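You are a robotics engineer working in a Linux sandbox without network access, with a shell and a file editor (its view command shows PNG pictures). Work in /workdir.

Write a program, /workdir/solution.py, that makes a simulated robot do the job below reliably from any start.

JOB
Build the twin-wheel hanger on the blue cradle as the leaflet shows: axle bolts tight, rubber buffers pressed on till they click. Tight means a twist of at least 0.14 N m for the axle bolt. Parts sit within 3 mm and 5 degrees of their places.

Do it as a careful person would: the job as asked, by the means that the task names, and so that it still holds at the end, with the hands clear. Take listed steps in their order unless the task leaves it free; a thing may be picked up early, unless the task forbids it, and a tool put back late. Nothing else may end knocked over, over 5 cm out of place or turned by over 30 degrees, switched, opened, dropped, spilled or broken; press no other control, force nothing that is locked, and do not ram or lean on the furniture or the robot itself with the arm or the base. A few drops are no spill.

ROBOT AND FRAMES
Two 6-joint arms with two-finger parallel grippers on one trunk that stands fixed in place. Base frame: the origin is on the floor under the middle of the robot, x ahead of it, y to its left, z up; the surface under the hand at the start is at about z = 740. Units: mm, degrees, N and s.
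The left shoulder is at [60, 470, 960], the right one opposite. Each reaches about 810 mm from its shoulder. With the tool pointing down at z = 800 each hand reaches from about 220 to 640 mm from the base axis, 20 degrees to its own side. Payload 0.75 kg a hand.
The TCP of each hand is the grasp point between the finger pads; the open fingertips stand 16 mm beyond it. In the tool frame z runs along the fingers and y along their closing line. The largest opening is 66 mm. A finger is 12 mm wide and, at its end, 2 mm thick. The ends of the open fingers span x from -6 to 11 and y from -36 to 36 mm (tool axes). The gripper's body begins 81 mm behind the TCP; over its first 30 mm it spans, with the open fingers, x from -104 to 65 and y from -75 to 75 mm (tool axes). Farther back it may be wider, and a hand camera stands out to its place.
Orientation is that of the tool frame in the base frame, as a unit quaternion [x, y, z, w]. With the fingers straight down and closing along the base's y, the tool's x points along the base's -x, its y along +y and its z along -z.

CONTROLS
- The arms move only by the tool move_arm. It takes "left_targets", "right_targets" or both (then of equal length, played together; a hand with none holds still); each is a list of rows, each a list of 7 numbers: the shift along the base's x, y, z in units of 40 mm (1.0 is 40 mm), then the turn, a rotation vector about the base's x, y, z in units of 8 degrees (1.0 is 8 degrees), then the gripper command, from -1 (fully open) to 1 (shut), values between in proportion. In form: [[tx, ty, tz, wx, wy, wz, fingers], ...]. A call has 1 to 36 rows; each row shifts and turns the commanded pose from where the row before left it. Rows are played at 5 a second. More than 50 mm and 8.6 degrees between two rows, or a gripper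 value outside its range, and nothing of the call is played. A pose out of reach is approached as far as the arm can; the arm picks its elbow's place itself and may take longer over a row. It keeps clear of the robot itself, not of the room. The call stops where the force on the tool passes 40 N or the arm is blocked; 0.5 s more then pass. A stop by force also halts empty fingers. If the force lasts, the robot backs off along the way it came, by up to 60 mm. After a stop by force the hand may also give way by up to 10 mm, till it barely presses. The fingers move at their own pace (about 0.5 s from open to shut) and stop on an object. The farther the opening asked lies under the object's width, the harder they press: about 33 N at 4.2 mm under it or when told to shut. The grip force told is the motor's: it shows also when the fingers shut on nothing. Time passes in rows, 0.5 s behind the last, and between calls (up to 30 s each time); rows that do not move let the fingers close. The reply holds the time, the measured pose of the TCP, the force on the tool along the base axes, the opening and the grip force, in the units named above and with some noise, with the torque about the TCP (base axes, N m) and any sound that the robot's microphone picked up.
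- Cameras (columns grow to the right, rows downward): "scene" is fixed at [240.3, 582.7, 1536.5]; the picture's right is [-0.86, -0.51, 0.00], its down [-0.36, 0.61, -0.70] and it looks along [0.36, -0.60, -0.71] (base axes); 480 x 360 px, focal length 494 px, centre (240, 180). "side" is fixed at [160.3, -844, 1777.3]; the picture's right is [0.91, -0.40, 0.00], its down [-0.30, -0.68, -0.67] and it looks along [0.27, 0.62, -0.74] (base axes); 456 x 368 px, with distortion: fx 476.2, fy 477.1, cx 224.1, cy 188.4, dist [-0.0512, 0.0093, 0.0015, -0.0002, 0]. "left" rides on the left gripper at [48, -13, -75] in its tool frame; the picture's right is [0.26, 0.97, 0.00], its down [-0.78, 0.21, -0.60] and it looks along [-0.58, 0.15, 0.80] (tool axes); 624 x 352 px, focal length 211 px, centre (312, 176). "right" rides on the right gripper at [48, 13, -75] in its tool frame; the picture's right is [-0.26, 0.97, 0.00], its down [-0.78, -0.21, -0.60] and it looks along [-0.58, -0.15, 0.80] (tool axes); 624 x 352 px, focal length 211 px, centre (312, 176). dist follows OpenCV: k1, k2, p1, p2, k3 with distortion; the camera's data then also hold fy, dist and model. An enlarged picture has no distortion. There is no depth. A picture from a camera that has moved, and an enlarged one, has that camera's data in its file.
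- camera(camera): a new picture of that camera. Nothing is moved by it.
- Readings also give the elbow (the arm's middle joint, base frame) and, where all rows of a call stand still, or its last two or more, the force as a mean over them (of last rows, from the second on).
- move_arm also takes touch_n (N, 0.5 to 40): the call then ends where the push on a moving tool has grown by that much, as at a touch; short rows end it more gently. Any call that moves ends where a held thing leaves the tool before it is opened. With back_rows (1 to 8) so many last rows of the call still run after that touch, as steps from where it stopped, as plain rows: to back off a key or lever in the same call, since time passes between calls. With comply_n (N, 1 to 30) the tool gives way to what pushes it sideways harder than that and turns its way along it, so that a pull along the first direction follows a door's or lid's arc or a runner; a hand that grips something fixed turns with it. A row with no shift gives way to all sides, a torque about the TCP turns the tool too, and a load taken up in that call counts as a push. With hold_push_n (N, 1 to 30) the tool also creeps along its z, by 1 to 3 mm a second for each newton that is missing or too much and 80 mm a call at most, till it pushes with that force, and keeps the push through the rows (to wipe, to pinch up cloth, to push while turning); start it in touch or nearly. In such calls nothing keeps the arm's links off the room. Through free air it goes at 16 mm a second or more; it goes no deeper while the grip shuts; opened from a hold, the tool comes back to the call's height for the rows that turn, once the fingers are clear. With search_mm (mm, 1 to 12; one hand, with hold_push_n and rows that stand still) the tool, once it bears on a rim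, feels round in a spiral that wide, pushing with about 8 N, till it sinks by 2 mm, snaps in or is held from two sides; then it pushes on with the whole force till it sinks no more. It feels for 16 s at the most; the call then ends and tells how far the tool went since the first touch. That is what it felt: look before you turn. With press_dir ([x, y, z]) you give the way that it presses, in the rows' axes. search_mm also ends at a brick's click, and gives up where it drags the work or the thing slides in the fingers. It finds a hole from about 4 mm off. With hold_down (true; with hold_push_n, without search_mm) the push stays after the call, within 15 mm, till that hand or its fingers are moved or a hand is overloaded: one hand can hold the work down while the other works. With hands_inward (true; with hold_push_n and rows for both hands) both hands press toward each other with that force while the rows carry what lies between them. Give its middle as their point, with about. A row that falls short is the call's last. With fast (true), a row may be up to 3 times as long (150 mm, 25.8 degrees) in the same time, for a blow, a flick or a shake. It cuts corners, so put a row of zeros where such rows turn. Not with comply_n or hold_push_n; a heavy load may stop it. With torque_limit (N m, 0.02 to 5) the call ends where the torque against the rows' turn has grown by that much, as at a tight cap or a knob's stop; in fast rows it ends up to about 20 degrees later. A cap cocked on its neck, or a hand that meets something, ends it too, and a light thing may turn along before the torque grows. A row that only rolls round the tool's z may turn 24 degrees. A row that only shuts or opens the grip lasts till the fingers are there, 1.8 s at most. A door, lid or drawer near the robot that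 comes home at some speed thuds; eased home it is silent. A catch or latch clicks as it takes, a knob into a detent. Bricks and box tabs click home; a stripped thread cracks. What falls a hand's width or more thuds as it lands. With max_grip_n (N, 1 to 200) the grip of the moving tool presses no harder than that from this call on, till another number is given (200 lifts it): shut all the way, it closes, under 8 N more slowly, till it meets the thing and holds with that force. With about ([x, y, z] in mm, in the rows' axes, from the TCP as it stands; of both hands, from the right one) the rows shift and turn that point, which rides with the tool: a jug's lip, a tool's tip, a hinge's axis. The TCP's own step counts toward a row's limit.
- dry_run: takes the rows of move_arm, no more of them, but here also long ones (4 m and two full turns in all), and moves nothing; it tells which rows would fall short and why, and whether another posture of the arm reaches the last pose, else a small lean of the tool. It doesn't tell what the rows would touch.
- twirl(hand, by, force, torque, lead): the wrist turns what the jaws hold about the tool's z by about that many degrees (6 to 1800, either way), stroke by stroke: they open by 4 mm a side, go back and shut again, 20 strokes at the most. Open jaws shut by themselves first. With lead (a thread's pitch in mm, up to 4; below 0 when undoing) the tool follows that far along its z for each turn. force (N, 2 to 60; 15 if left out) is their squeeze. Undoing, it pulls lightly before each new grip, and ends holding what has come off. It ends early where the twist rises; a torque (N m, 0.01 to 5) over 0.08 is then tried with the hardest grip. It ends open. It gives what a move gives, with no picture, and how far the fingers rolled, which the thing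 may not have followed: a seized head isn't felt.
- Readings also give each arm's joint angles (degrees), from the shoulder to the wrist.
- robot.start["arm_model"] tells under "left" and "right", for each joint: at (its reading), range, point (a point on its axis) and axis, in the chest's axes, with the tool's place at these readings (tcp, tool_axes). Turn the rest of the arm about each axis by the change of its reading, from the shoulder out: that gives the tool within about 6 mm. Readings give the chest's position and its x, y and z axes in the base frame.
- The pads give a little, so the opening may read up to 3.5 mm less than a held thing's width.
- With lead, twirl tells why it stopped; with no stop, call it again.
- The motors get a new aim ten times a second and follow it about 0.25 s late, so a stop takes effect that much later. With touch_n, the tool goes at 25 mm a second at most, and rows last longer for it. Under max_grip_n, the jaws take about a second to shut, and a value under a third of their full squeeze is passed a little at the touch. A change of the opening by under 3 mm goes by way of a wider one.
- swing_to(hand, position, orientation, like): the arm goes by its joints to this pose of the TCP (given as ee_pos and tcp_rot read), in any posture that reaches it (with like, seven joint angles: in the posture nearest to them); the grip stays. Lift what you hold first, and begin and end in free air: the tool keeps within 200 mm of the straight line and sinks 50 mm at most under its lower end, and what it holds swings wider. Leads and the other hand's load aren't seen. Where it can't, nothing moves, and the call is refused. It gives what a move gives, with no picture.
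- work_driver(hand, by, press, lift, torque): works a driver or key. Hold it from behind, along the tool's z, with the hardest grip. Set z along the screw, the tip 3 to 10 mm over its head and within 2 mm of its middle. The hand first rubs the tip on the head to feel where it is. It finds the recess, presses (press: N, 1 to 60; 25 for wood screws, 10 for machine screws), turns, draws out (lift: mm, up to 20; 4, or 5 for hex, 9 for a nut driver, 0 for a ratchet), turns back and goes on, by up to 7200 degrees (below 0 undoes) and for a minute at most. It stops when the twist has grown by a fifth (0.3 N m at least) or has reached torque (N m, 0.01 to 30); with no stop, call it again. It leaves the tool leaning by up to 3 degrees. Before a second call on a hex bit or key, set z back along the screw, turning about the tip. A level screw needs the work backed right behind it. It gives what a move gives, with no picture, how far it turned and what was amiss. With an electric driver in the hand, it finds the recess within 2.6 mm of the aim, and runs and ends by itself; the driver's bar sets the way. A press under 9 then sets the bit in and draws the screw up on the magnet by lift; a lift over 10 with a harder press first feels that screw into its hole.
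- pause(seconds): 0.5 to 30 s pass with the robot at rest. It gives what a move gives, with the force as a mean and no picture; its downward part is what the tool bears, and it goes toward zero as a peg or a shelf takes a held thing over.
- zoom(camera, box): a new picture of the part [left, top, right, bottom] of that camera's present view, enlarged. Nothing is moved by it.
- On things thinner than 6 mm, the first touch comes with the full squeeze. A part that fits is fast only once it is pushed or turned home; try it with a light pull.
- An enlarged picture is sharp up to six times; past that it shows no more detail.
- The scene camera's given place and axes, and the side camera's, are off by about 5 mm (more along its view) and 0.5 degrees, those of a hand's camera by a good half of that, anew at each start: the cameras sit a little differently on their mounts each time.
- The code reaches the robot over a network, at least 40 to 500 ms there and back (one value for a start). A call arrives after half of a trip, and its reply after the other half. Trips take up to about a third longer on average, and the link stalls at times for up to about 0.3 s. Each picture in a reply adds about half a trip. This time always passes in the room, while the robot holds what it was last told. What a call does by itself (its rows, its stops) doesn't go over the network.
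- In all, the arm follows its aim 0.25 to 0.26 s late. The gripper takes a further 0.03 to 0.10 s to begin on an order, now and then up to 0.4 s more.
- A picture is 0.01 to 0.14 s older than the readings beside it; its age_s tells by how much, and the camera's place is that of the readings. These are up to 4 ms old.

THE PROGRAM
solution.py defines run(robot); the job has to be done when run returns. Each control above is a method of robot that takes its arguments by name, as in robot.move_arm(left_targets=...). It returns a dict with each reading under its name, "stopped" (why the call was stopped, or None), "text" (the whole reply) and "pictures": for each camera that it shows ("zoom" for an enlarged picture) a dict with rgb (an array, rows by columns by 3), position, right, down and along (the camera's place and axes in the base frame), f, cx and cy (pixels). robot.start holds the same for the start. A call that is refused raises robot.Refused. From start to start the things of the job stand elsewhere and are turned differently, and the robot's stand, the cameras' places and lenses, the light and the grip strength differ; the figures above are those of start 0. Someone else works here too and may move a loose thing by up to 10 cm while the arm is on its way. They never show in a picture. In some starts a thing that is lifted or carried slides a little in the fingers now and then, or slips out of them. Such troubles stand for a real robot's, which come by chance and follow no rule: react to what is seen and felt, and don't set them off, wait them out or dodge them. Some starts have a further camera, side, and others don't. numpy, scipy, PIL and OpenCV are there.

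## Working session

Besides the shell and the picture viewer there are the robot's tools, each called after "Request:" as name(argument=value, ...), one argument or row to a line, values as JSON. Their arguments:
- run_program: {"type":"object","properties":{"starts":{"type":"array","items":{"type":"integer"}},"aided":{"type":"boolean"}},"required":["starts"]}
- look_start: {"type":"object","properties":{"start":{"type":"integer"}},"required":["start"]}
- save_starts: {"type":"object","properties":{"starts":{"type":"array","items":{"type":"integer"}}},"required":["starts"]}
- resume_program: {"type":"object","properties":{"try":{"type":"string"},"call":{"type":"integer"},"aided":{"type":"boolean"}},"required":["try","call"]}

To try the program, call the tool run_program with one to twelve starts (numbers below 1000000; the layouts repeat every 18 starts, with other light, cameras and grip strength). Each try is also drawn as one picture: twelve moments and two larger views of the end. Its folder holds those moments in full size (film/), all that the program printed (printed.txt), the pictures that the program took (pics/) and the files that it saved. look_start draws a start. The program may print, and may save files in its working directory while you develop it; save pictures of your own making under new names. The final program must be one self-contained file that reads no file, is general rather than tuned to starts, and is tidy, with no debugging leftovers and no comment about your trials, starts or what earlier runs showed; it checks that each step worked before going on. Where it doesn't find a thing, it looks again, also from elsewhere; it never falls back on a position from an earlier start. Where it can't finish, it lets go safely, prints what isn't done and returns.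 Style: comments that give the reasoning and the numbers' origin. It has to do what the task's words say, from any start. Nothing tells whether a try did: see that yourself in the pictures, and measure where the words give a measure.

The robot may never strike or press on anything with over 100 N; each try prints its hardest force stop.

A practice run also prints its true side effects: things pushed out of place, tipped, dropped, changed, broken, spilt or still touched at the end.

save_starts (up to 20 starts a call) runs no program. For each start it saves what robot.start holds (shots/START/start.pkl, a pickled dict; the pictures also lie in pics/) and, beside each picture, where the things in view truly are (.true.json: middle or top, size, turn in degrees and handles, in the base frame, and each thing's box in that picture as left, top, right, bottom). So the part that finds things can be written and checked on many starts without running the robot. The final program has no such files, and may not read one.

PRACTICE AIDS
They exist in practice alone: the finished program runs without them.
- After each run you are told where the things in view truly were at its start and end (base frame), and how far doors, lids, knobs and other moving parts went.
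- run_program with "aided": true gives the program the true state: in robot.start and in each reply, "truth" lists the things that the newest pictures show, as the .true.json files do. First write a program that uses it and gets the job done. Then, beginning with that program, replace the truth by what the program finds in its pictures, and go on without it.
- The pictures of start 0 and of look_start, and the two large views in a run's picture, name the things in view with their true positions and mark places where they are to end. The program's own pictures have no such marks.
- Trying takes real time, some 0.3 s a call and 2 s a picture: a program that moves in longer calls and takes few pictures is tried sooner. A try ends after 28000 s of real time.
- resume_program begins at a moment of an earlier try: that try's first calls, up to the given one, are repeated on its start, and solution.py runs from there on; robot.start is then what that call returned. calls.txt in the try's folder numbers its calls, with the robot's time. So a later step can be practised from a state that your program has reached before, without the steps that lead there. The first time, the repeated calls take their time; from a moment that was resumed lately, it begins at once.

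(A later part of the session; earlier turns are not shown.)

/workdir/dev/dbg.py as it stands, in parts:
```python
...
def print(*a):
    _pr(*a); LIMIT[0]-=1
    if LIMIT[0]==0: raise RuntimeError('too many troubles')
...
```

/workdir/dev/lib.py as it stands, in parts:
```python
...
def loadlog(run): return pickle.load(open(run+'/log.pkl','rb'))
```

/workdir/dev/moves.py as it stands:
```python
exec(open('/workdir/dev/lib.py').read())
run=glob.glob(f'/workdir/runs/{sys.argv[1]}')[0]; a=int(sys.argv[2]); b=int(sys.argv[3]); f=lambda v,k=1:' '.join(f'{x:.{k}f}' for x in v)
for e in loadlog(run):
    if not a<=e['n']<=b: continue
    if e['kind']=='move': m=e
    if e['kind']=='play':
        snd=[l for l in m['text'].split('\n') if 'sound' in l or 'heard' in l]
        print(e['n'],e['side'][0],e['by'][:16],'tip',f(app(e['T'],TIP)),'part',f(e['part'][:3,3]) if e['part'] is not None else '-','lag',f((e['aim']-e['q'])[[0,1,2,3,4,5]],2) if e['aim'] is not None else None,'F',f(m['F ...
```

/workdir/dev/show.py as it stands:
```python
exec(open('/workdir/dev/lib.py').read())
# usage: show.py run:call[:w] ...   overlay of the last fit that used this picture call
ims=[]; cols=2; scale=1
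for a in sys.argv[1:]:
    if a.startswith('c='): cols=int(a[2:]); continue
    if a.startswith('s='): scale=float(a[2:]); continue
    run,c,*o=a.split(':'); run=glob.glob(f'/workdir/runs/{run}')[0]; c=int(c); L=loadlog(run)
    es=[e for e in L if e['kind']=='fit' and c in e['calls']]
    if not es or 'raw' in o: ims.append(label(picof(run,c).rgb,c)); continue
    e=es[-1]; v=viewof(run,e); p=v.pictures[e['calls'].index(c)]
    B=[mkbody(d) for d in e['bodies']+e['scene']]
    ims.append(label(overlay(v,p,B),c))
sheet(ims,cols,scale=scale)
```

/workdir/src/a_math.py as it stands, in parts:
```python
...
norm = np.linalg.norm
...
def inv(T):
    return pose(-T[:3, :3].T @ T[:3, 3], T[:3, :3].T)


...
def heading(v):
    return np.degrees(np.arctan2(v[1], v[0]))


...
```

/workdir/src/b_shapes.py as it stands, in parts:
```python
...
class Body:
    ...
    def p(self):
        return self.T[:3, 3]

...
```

```bash
cd /workdir; exec 2>&1; cat > dev/tw.py <<'E'
exec(open('/workdir/dev/lib.py').read())
import re
for run in sorted(glob.glob(f'/workdir/runs/{sys.argv[1]}')):
  rows=[]
  for e in loadlog(run):
    if e['kind']=='move': m=e
    if e['kind']=='play' and e['by'].endswith('<tighten'):
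        snd=[l for l in m['text'].split('\n') if 'heard' in l]
        rows.append((e['n'],round(heading(e['T'][:3,1])),m['w'],m['M'][2],snd))
    if e['kind']=='note' and ('tight' in e['text']):
        print(run[-12:],e['text'][:60]); print('   ',' '.join(f"[{a} w{w:.1f} {M:.2f}{s or ''}]" if w<25 else '|' for n,a,w,M,s in rows[-int(sys.argv[2]):])); rows=[]
E
python3 dev/tw.py '026_*' 24
```

```text
026_start132 tight 19 19.1 0.28 29.6
    [20 w17.8 0.04] | [65 w17.8 0.03] [50 w17.8 0.08] [36 w17.8 0.05] [20 w17.8 0.04] | [65 w17.8 -0.02] [50 w17.8 0.02] [35 w17.8 0.09] [20 w17.8 0.08] | [65 w17.8 0.05] [50 w17.8 0.03] [35 w17.8 0.02] [20 w17.8 0.06] | [65 w17.8 0.04] [50 w17.8 0.00] [35 w17.8 0.06] [21 w17.8 0.09] | [66 w18.1 0.15] [51 w19.1 0.28]
026_start132 tight 19 19.5 0.2 29.7
    [115 w17.8 0.02] [100 w17.8 0.03] | [145 w17.8 0.01] [130 w17.8 0.01] [115 w17.8 0.08] [100 w17.8 0.08] | [145 w17.8 -0.01] [130 w17.8 0.04] [115 w17.8 0.05] [100 w17.8 0.03] | [145 w17.8 0.04] [130 w17.8 0.01] [115 w17.8 0.02] [100 w17.8 0.04] | [145 w17.8 0.05] [130 w17.8 0.06] [115 w17.8 0.09] [101 w18.3 0.22] | [145 w19.5 0.20]
026_start152 !! tighten the left bolt: the left arm was stopped in row 4 
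    [20 w18.0 0.04] | [65 w18.0 0.07] [50 w18.0 0.00] [35 w18.0 0.01] [20 w18.0 0.07] | [65 w18.0 0.06] [50 w18.0 -0.01] [35 w18.0 0.05] [20 w18.0 0.03] | [65 w18.0 0.06] [50 w18.0 0.05] [35 w18.0 0.05] [20 w18.0 0.07] | [65 w18.0 0.00] [50 w18.0 0.04] [35 w18.0 0.07] [20 w18.0 0.35] | [65 w19.1 0.37] [57 w0.0 -0.04]
026_start152 tight 0 19.4 0.34 32.3
    | [76 w18.0 -0.09] [63 w19.4 0.34]
026_start152 tight 18 20.0 0.25 33.5
    [145 w18.0 0.08] [130 w18.0 0.00] [115 w18.0 0.05] [101 w18.0 0.05] | [145 w18.0 0.04] [130 w18.0 0.00] [115 w18.0 0.07] [100 w18.0 0.04] | [145 w18.0 0.05] [130 w18.0 0.04] [115 w18.0 0.06] [100 w18.0 0.06] | [145 w18.0 0.01] [130 w18.0 0.05] [115 w18.0 0.06] [100 w18.0 0.07] | [145 w18.0 0.10] [131 w18.0 0.19] [116 w18.6 0.47] [101 w20.0 0.25]
026_start159 tight 18 18.7 0.39 33.2
    | [75 w18.0 0.04] [60 w18.0 0.04] [45 w18.0 0.03] [30 w18.0 0.04] | [75 w18.0 0.07] [60 w18.0 0.03] [45 w18.0 0.07] [30 w18.0 0.04] | [75 w18.0 0.04] [60 w18.0 0.07] [45 w18.0 0.05] [30 w18.0 0.07] | [75 w18.0 0.05] [60 w18.0 0.03] [45 w18.0 0.04] [30 w18.0 0.07] | [75 w18.0 0.07] [61 w18.0 0.26] [46 w18.7 0.39]
026_start159 tight 18 19.9 0.23 33.2
    [21 w18.0 0.06] | [20 w18.0 0.08] | [21 w17.8 0.03] | [21 w18.0 0.04] | [20 w18.0 0.05] | [65 w17.8 0.06] [50 w18.0 0.08] [36 w18.0 0.03] [20 w18.0 0.05] | [65 w18.0 0.03] [50 w18.0 0.04] [35 w18.0 0.03] [21 w18.0 0.05] | [65 w18.0 0.06] [51 w18.0 0.12] [36 w18.2 0.32] [21 w19.9 0.23]
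```

```bash
cd /workdir; exec 2>&1; python3 dev/moves.py 026_start159 194 206 | cut -c1-220; grep -h "left the tool" runs/02[1-6]*/printed.txt | cut -c1-150; python3 dev/show.py 026_start144:314 026_start144:316 026_start144:372 026_start144:374 026_start144:410:raw 026_start144:406:raw
```

```text
194 l nudge<lower tip 345.6 225.1 748.4 part - lag 0.14 -0.29 -0.35 -0.24 0.28 0.21 F 0 0 1 Mz 0.0 w 65.8 
195 l nudge<lower tip 345.8 225.4 747.3 part - lag 0.11 -0.36 -0.32 -0.27 0.34 0.19 F 0 -1 1 Mz -0.03 w 65.8 
196 l set_fingers<pick tip 344.3 225.4 746.9 part - lag 0.10 -0.32 -0.56 0.04 0.42 -0.13 F 1 -0 4 Mz -0.07 w 54.5 
197 l follow<rise tip 343.8 224.3 772.0 part 347.9 222.4 765.0 lag 0.18 -2.00 -1.02 0.36 0.48 -0.46 F -1 -1 -2 Mz -0.02 w 54.2 
198 l follow<travel tip 322.2 258.0 842.6 part 325.0 254.0 835.8 lag -1.09 17.59 -23.38 15.43 -16.90 115.16 F -2 1 0 Mz -0.04 w 32.9 stopped in row 8 (left hand): the held thing left the tool; the commanded pose is now t
200 l set_fingers<let_ tip 321.7 258.4 842.7 part - lag -0.16 -1.18 -0.52 0.18 -0.00 0.05 F 0 -0 -0 Mz -0.01 w 24.7 
202 r set_fingers<let_ tip 315.7 -470.1 983.3 part - lag 0.18 -0.16 -0.95 -0.10 0.17 0.13 F -2 0 -1 Mz 0.02 w 66.0 
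203 l follow<travel tip 325.1 260.8 986.1 part - lag 0.28 -1.40 -1.11 0.03 0.23 -0.11 F -0 -0 -2 Mz 0.0 w 66.0 
206 l follow<travel tip 352.4 223.7 781.5 part - lag -0.05 -0.53 -0.13 -0.21 0.16 0.60 F -1 -0 1 Mz 0.0 w 66.0 
55 put the frame on its pins: the left arm was stopped in row 4 (left hand): the held thing left the tool; the commanded pose is now the measured one
40 put the frame on its pins: the left arm was stopped in row 12 (left hand): the held thing left the tool; the commanded pose is now the measured one
63 put the frame on its pins: the left arm was stopped in row 21 (left hand): the held thing left the tool; the commanded pose is now the measured one
48 put the frame on its pins: the left arm was stopped in row 6 (left hand): the held thing left the tool; the commanded pose is now the measured one
72 put the frame on its pins: the left arm was stopped in row 5 (left hand): the held thing left the tool; the commanded pose is now the measured one
96 put the frame on its pins: the left arm was stopped in row 5 (left hand): the held thing left the tool; the commanded pose is now the measured one
123 put the frame on its pins: the left arm was stopped in row 5 (left hand): the held thing left the tool; the commanded pose is now the measured one
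151 put the frame on its pins: the left arm was stopped in row 6 (left hand): the held thing left the tool; the commanded pose is now the measured one
178 put the frame on its pins: the left arm was stopped in row 5 (left hand): the held thing left the tool; the commanded pose is now the measured one
203 put the frame on its pins: the left arm was stopped in row 5 (left hand): the held thing left the tool; the commanded pose is now the measured one
67 put the frame on its pins: the left arm was stopped in row 5 (left hand): the held thing left the tool; the commanded pose is now the measured one
95 put the frame on its pins: the left arm was stopped in row 4 (left hand): the held thing left the tool; the commanded pose is now the measured one
125 put the frame on its pins: the left arm was stopped in row 4 (left hand): the held thing left the tool; the commanded pose is now the measured one
155 put the frame on its pins: the left arm was stopped in row 4 (left hand): the held thing left the tool; the commanded pose is now the measured one
183 put the frame on its pins: the left arm was stopped in row 4 (left hand): the held thing left the tool; the commanded pose is now the measured one
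214 put the frame on its pins: the left arm was stopped in row 5 (left hand): the held thing left the tool; the commanded pose is now the measured one
243 put the frame on its pins: the left arm was stopped in row 2 (left hand): the held thing left the tool; the commanded pose is now the measured one
114 put the frame on its pins: the left arm was stopped in row 4 (left hand): the held thing left the tool; the commanded pose is now the measured one
42 put the frame on its pins: the left arm was stopped in row 5 (left hand): the held thing left the tool; the commanded pose is now the measured one
69 put the frame on its pins: the left arm was stopped in row 5 (left hand): the held thing left the tool; the commanded pose is now the measured one
93 put the frame on its pins: the left arm was stopped in row 4 (left hand): the held thing left the tool; the commanded pose is now the measured one
118 put the frame on its pins: the left arm was stopped in row 5 (left hand): the held thing left the tool; the commanded pose is now the measured one
143 put the frame on its pins: the left arm was stopped in row 4 (left hand): the held thing left the tool; the commanded pose is now the measured one
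167 put the frame on its pins: the left arm was stopped in row 5 (left hand): the held thing left the tool; the commanded pose is now the measured one
191 put the frame on its pins: the left arm was stopped in row 4 (left hand): the held thing left the tool; the commanded pose is now the measured one
40 put the frame on its pins: the left arm was stopped in row 6 (left hand): the held thing left the tool; the commanded pose is now the measured one
68 put the frame on its pins: the left arm was stopped in row 4 (left hand): the held thing left the tool; the commanded pose is now the measured one
90 put the frame on its pins: the left arm was stopped in row 4 (left hand): the held thing left the tool; the commanded pose is now the measured one
113 put the frame on its pins: the left arm was stopped in row 5 (left hand): the held thing left the tool; the commanded pose is now the measured one
138 put the frame on its pins: the left arm was stopped in row 5 (left hand): the held thing left the tool; the commanded pose is now the measured one
160 put the frame on its pins: the left arm was stopped in row 5 (left hand): the held thing left the tool; the commanded pose is now the measured one
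182 put the frame on its pins: the left arm was stopped in row 5 (left hand): the held thing left the tool; the commanded pose is now the measured one
105 put the frame on its pins: the right arm was stopped in row 4 (right hand): the held thing left the tool; the commanded pose is now the measured o
98 T -20 ow 4 (left hand): the held thing left the tool; the commanded pose is now the measured one
2461 put the frame on its pins: the right arm was stopped in row 9 (right hand): the held thing left the tool
73 put the frame on its pins: the left arm was stopped in row 25 (left hand): the held thing left the tool
401 put in the right bush: the right arm was stopped in row 1 (right hand): the held thing left the tool
624 tighten the left bolt: the left arm was stopped in row 4 (left hand): the held thing left the tool
198 slide in the left wheel: the left arm was stopped in row 8 (left hand): the held thing left the tool
Traceback (most recent call last):
  File "/workdir/dev/show.py", line 9, in <module>
    if not es or 'raw' in o: ims.append(label(picof(run,c).rgb,c)); continue
                                              ~~~~~^^^^^^^
  File "<string>", line 27, in picof
  File "<string>", line 33, in picfile
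KeyError: 406
```

View /workdir/dev/m.png

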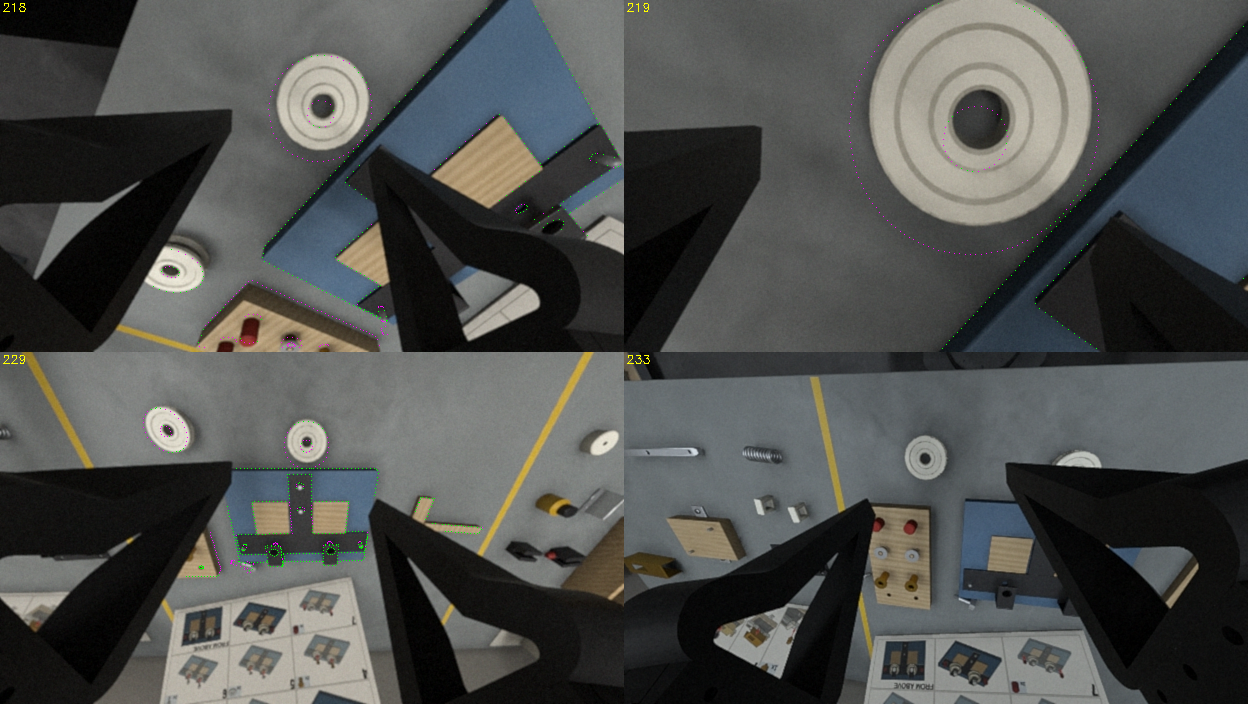

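```bash
cd /workdir; exec 2>&1; python3 dev/show.py 026_start144:314 026_start144:316 026_start144:372 026_start144:374 026_start144:410:raw
```

```text
(no output)
```

View /workdir/dev/m.png

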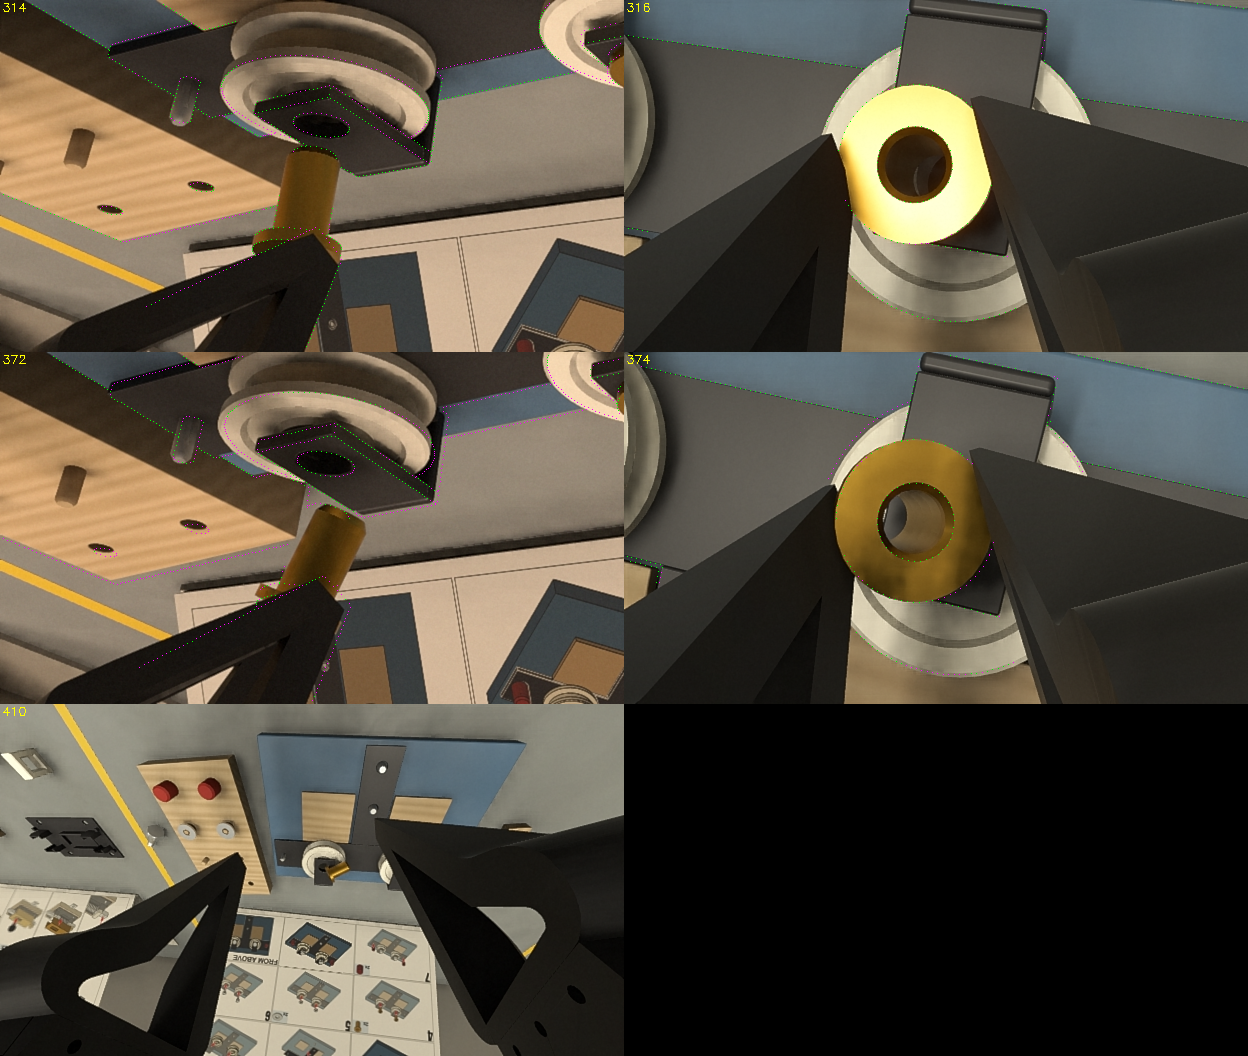

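```bash
cd /workdir; exec 2>&1; cat > dev/ins.py <<'E'
exec(open('/workdir/dev/lib.py').read())
name=sys.argv[2]
for run in sorted(glob.glob(f'/workdir/runs/{sys.argv[1]}')):
  F=None; rows=[]
  for e in loadlog(run):
    if e['kind']=='mark': F=e['state']['fixed'][1]
    if e['kind']=='fit':
        for d in e['bodies']:
            if d['name']=='frame': F=d['T']
    if e['kind']=='play':
        if e['part'] is not None and e['by']=='nudge<lower':
            D=inv(F)@e['part']; p=D[:3,3].copy(); s=np.sign(p[1]); p[1]-=s*(106 if name=='buffer' else 50)
            if norm(p[:2])<20: rows.append((e['n'],p))
    if e['kind'] in('mark','note'):
        t=e.get('name') or e['text']
        if rows and name in t:
            print(run[-8:],rows[0][0],t[:40],' '.join(f'({p[0]:.1f},{p[1]:.1f}){p[2]:.1f}' for n,p in rows[:int(sys.argv[3])]),len(rows))
        rows=[]
E
python3 dev/ins.py '026_*' bush 14; python3 dev/ins.py '026_*' bolt 14;  python3 dev/ins.py '026_*' buffer 14
```

```text
start132 338 bush off [-0.3  0.2  0.7] (1.0,-0.1)29.8 (1.9,-1.7)30.6 (-0.1,-1.3)28.8 (-1.1,-0.3)26.2 (0.9,0.5)26.9 (0.4,0.8)24.9 (-0.9,0.7)21.9 (-1.3,0.8)20.2 (-1.6,0.7)17.7 (-0.4,0.6)16.2 (0.6,-1.3)16.9 (1.0,-1.7)16.6 (1.0,-1.7)15.2 (0.8,-1.8)13.4 18
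start132 389 bush off [0.4 0.3 0.7] (0.2,0.9)29.3 (-1.1,-1.8)25.4 (-0.7,0.4)25.6 (-0.8,0.2)24.1 (1.0,1.0)25.5 (1.0,1.1)25.2 (-0.9,-0.7)21.1 (-0.5,-0.5)20.6 (-0.9,-0.9)18.3 (-0.9,-0.2)16.1 (-1.0,-0.3)14.9 (-0.9,-0.4)12.9 (-0.5,-0.2)12.8 (-0.1,0.0)11.0 18
start144 274 bush off [-0.  -0.3  1. ] (-1.2,-1.3)28.6 (1.4,-0.8)29.8 (-1.3,-1.2)26.7 (0.7,0.3)27.0 (-0.5,0.4)25.0 (-0.9,0.6)23.5 (-1.4,0.3)20.2 (0.6,-0.1)19.7 (0.2,-0.3)19.0 (0.6,-0.3)18.3 (-0.5,0.3)15.6 (-0.2,-0.1)13.6 (-1.3,0.2)11.5 (-1.2,0.1)11.4 16
start144 323 !! put in the right bush: the bush does  (1.9,0.9)28.1 (1.6,0.5)26.7 (1.5,0.3)26.3 (1.5,-0.1)24.8 (0.6,-1.2)24.7 (0.7,-1.2)24.6 (1.3,-0.3)24.6 (1.6,-0.0)24.6 (1.6,-0.0)24.6 (0.9,-0.2)24.3 (0.5,-0.6)24.4 (0.5,-0.8)24.3 (0.4,-0.7)24.3 (0.3,-0.6)24.3 37
start144 378 !! put in the right bush: the right arm  (1.0,0.2)30.6 (-0.6,-0.5)28.9 (-0.8,-0.7)26.7 (0.3,-0.4)26.5 (1.3,-0.4)25.9 (1.9,-0.2)26.1 (2.1,0.0)26.1 (2.2,-0.8)25.7 (0.4,-1.9)25.5 (0.8,-1.7)25.6 (0.8,-1.3)25.7 (1.4,-0.3)25.9 (0.9,-0.5)25.9 (0.9,-0.5)25.8 24
start152 313 bush off [0.4 0.3 0.7] (-0.4,-0.0)30.4 (-0.8,-0.0)29.3 (-1.1,-0.7)27.4 (-0.5,-0.4)25.8 (-1.5,-0.3)23.7 (-0.9,-0.3)23.3 (-0.2,-0.1)23.6 (-0.6,-0.7)20.4 (-0.5,-0.1)17.8 (-0.0,0.0)17.9 (-0.0,0.0)17.2 (-0.7,-0.5)15.9 (-1.0,-0.3)13.2 (-0.7,-0.0)12.7 27
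start152 370 bush off [0.4 0.1 1.1] (0.3,-0.3)27.5 (0.2,-0.3)25.7 (1.3,-0.0)26.0 (2.1,0.7)26.1 (0.8,-1.0)22.4 (0.6,-0.7)20.7 (0.6,-0.7)20.5 (-0.3,-1.9)18.8 (0.2,-0.7)16.9 (0.3,-0.7)16.8 (0.4,-0.7)16.4 (0.6,-0.6)15.0 (0.2,-0.7)11.4 (0.4,-0.8)10.1 17
start159 349 bush off [ 0.  -0.   0.3] (1.5,-1.4)29.3 (0.5,0.6)28.6 (-0.1,-0.0)27.8 (-0.0,-0.4)26.6 (-0.4,-0.2)23.9 (-0.1,-0.6)23.0 (0.1,-0.2)21.2 (-0.6,-0.3)18.3 (-0.3,-0.1)18.2 (-0.1,-0.2)16.9 (-0.6,0.0)14.6 (0.2,-0.5)14.1 (0.4,-0.3)13.3 (0.1,-0.1)11.8 18
start159 397 bush off [0.5 0.1 0.8] (0.9,0.5)31.2 (0.2,0.2)29.3 (0.3,0.2)29.1 (0.6,0.4)28.9 (0.5,0.6)28.3 (0.0,0.4)26.5 (0.1,-0.5)24.7 (-0.3,-0.4)23.9 (-0.7,-1.0)21.6 (-0.5,-0.5)19.0 (-0.1,0.1)17.9 (0.1,0.1)16.9 (-0.2,0.3)15.3 (-0.4,0.1)13.6 19
start132 567 bolt in [-0.1 -0.3  0.2] (1.2,1.0)33.8 (0.9,0.8)33.3 (-0.5,3.1)33.1 (-0.0,2.3)32.4 (0.0,2.8)32.4 (0.8,3.5)32.2 (0.6,3.4)32.1 (0.3,3.0)32.3 (0.1,2.8)32.2 (-0.5,2.1)32.2 (-0.4,1.9)32.2 (-0.5,1.9)32.2 (-0.7,1.1)32.2 (-1.0,0.4)32.2 29
start132 700 bolt in [0.8 0.4 1.2] (-0.9,-1.3)32.8 (0.1,-1.5)31.6 (0.3,-1.9)30.3 (0.5,-1.8)30.3 (0.1,-1.3)29.9 (0.8,-0.8)28.8 (1.0,1.3)28.0 (0.9,0.4)25.1 (0.9,-0.1)22.8 (0.8,1.3)22.0 (0.2,0.2)19.4 (0.2,-1.1)16.0 (0.1,-0.5)14.2 (0.9,1.2)13.9 19
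start152 519 bolt in [-0.4 -0.7  1.4] (0.8,0.2)35.8 (0.4,0.0)35.4 (0.4,2.2)32.5 (0.7,0.8)34.0 (0.1,0.5)33.1 (-0.4,0.7)30.6 (0.6,1.3)30.3 (0.7,1.5)29.0 (0.3,1.0)28.1 (1.2,-1.5)28.9 (0.9,-1.4)28.3 (0.1,-0.8)27.1 (-2.3,1.2)21.5 (-1.0,0.5)20.6 24
start152 704 bolt in [ 1.   0.7 -0.2] (2.9,-1.1)37.2 (2.2,-0.7)35.7 (3.0,-1.6)36.1 (0.5,-0.1)31.2 (1.4,-2.2)32.5 (2.0,-0.8)32.1 (2.4,-1.3)32.0 (2.6,-1.6)31.9 (2.1,-1.0)30.0 (2.3,-1.5)29.6 (0.3,-0.2)24.4 (-0.1,0.0)21.7 (1.5,1.0)20.9 (1.8,-0.5)20.3 21
start159 551 bolt in [-0.9  0.7  0.1] (-0.2,-1.1)33.9 (0.5,-1.4)32.3 (0.8,-1.3)32.2 (0.8,-1.5)31.8 (1.5,-0.8)31.6 (0.1,-1.6)30.4 (-1.1,-1.3)27.0 (-0.9,-0.4)25.6 (-0.8,-0.5)24.0 (-0.3,-1.1)20.7 (-0.5,-0.7)20.2 (-0.1,-0.8)17.5 (0.6,-1.2)17.4 (0.4,-1.4)15.3 17
start159 669 bolt in [-0.2  0.   1.3] (1.7,-2.4)36.1 (1.9,-0.7)34.6 (2.6,-1.1)35.0 (2.4,-4.2)33.2 (2.5,-1.0)33.6 (2.3,-0.8)32.6 (1.5,-0.2)30.2 (1.7,-1.0)30.0 (1.7,-1.5)29.9 (1.7,-1.6)29.9 (2.6,-1.6)30.1 (2.5,-1.6)30.0 (2.6,-1.9)30.0 (2.6,-2.0)30.0 25
start132 849 buffer True 20 [-2.1  0.9 -2.5] (0.1,-0.1)19.2 (0.0,-0.1)18.8 (-0.3,0.1)17.8 (-0.4,0.0)17.5 (-0.7,0.1)16.3 (0.4,-0.7)15.7 (0.4,-0.4)14.7 (0.3,-0.4)14.6 (0.5,-0.6)14.4 (-0.2,-0.3)13.5 (-0.4,-0.3)13.0 (-0.9,-0.1)12.7 (-0.9,-0.3)12.4 13
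start132 901 buffer True 20 [ 0.7  0.8 -1.2] (-0.8,-0.2)18.6 (-0.5,-0.2)17.3 (1.5,1.2)18.2 (0.8,1.0)17.9 (-0.9,-0.1)15.1 (2.0,1.9)16.0 (1.6,0.7)15.4 (-0.3,-0.4)14.2 (-0.0,0.5)13.7 (1.2,1.2)13.4 (1.2,1.2)13.3 (1.3,1.3)13.1 (1.4,1.3)12.9 (1.5,1.2)12.1 14
start152 857 buffer True 20 [-1.2  0.2 -2.2] (-0.2,-0.4)17.5 (1.1,-1.6)17.6 (-0.7,-0.2)15.4 (-1.8,0.6)14.0 (1.0,-0.5)14.0 (0.7,-0.8)13.7 (0.1,-0.6)13.3 (-0.1,-0.6)13.0 (-0.2,-0.6)12.7 (-0.5,-0.4)12.4 (-0.5,-0.4)12.1 11
start152 904 buffer True 20 [-1.6 -1.2 -2.1] (-0.1,0.0)18.7 (-0.3,0.1)18.4 (-0.2,0.5)17.9 (-0.7,-0.7)15.4 (-0.2,-0.1)15.1 (0.4,0.4)14.2 (0.9,0.8)14.2 (0.7,0.9)14.0 (0.5,0.9)13.7 (0.3,0.6)12.9 (-0.2,0.0)12.2 11
start159 788 buffer True 20 [ 0.6  0.1 -0.4] (-0.0,0.2)18.1 (0.4,0.5)16.7 (0.9,0.1)16.9 (0.7,0.1)14.6 (0.4,-0.0)14.3 (1.3,0.5)14.2 (0.8,0.2)13.0 (0.8,0.1)12.7 (0.7,0.3)12.4 (0.8,0.3)12.2 10
start159 834 buffer True 20 [ 0.5 -1.6 -1.4] (0.5,-0.7)17.4 (-0.3,-0.8)17.1 (-1.0,-0.2)15.4 (-1.0,-0.4)13.7 (-0.9,-0.3)13.5 (-0.1,-0.7)12.6 (0.4,-0.3)13.0 (0.7,-0.2)13.2 (0.8,-0.2)13.2 (0.9,-0.2)13.1 (1.5,0.2)13.1 (0.8,-1.1)10.4 12
```

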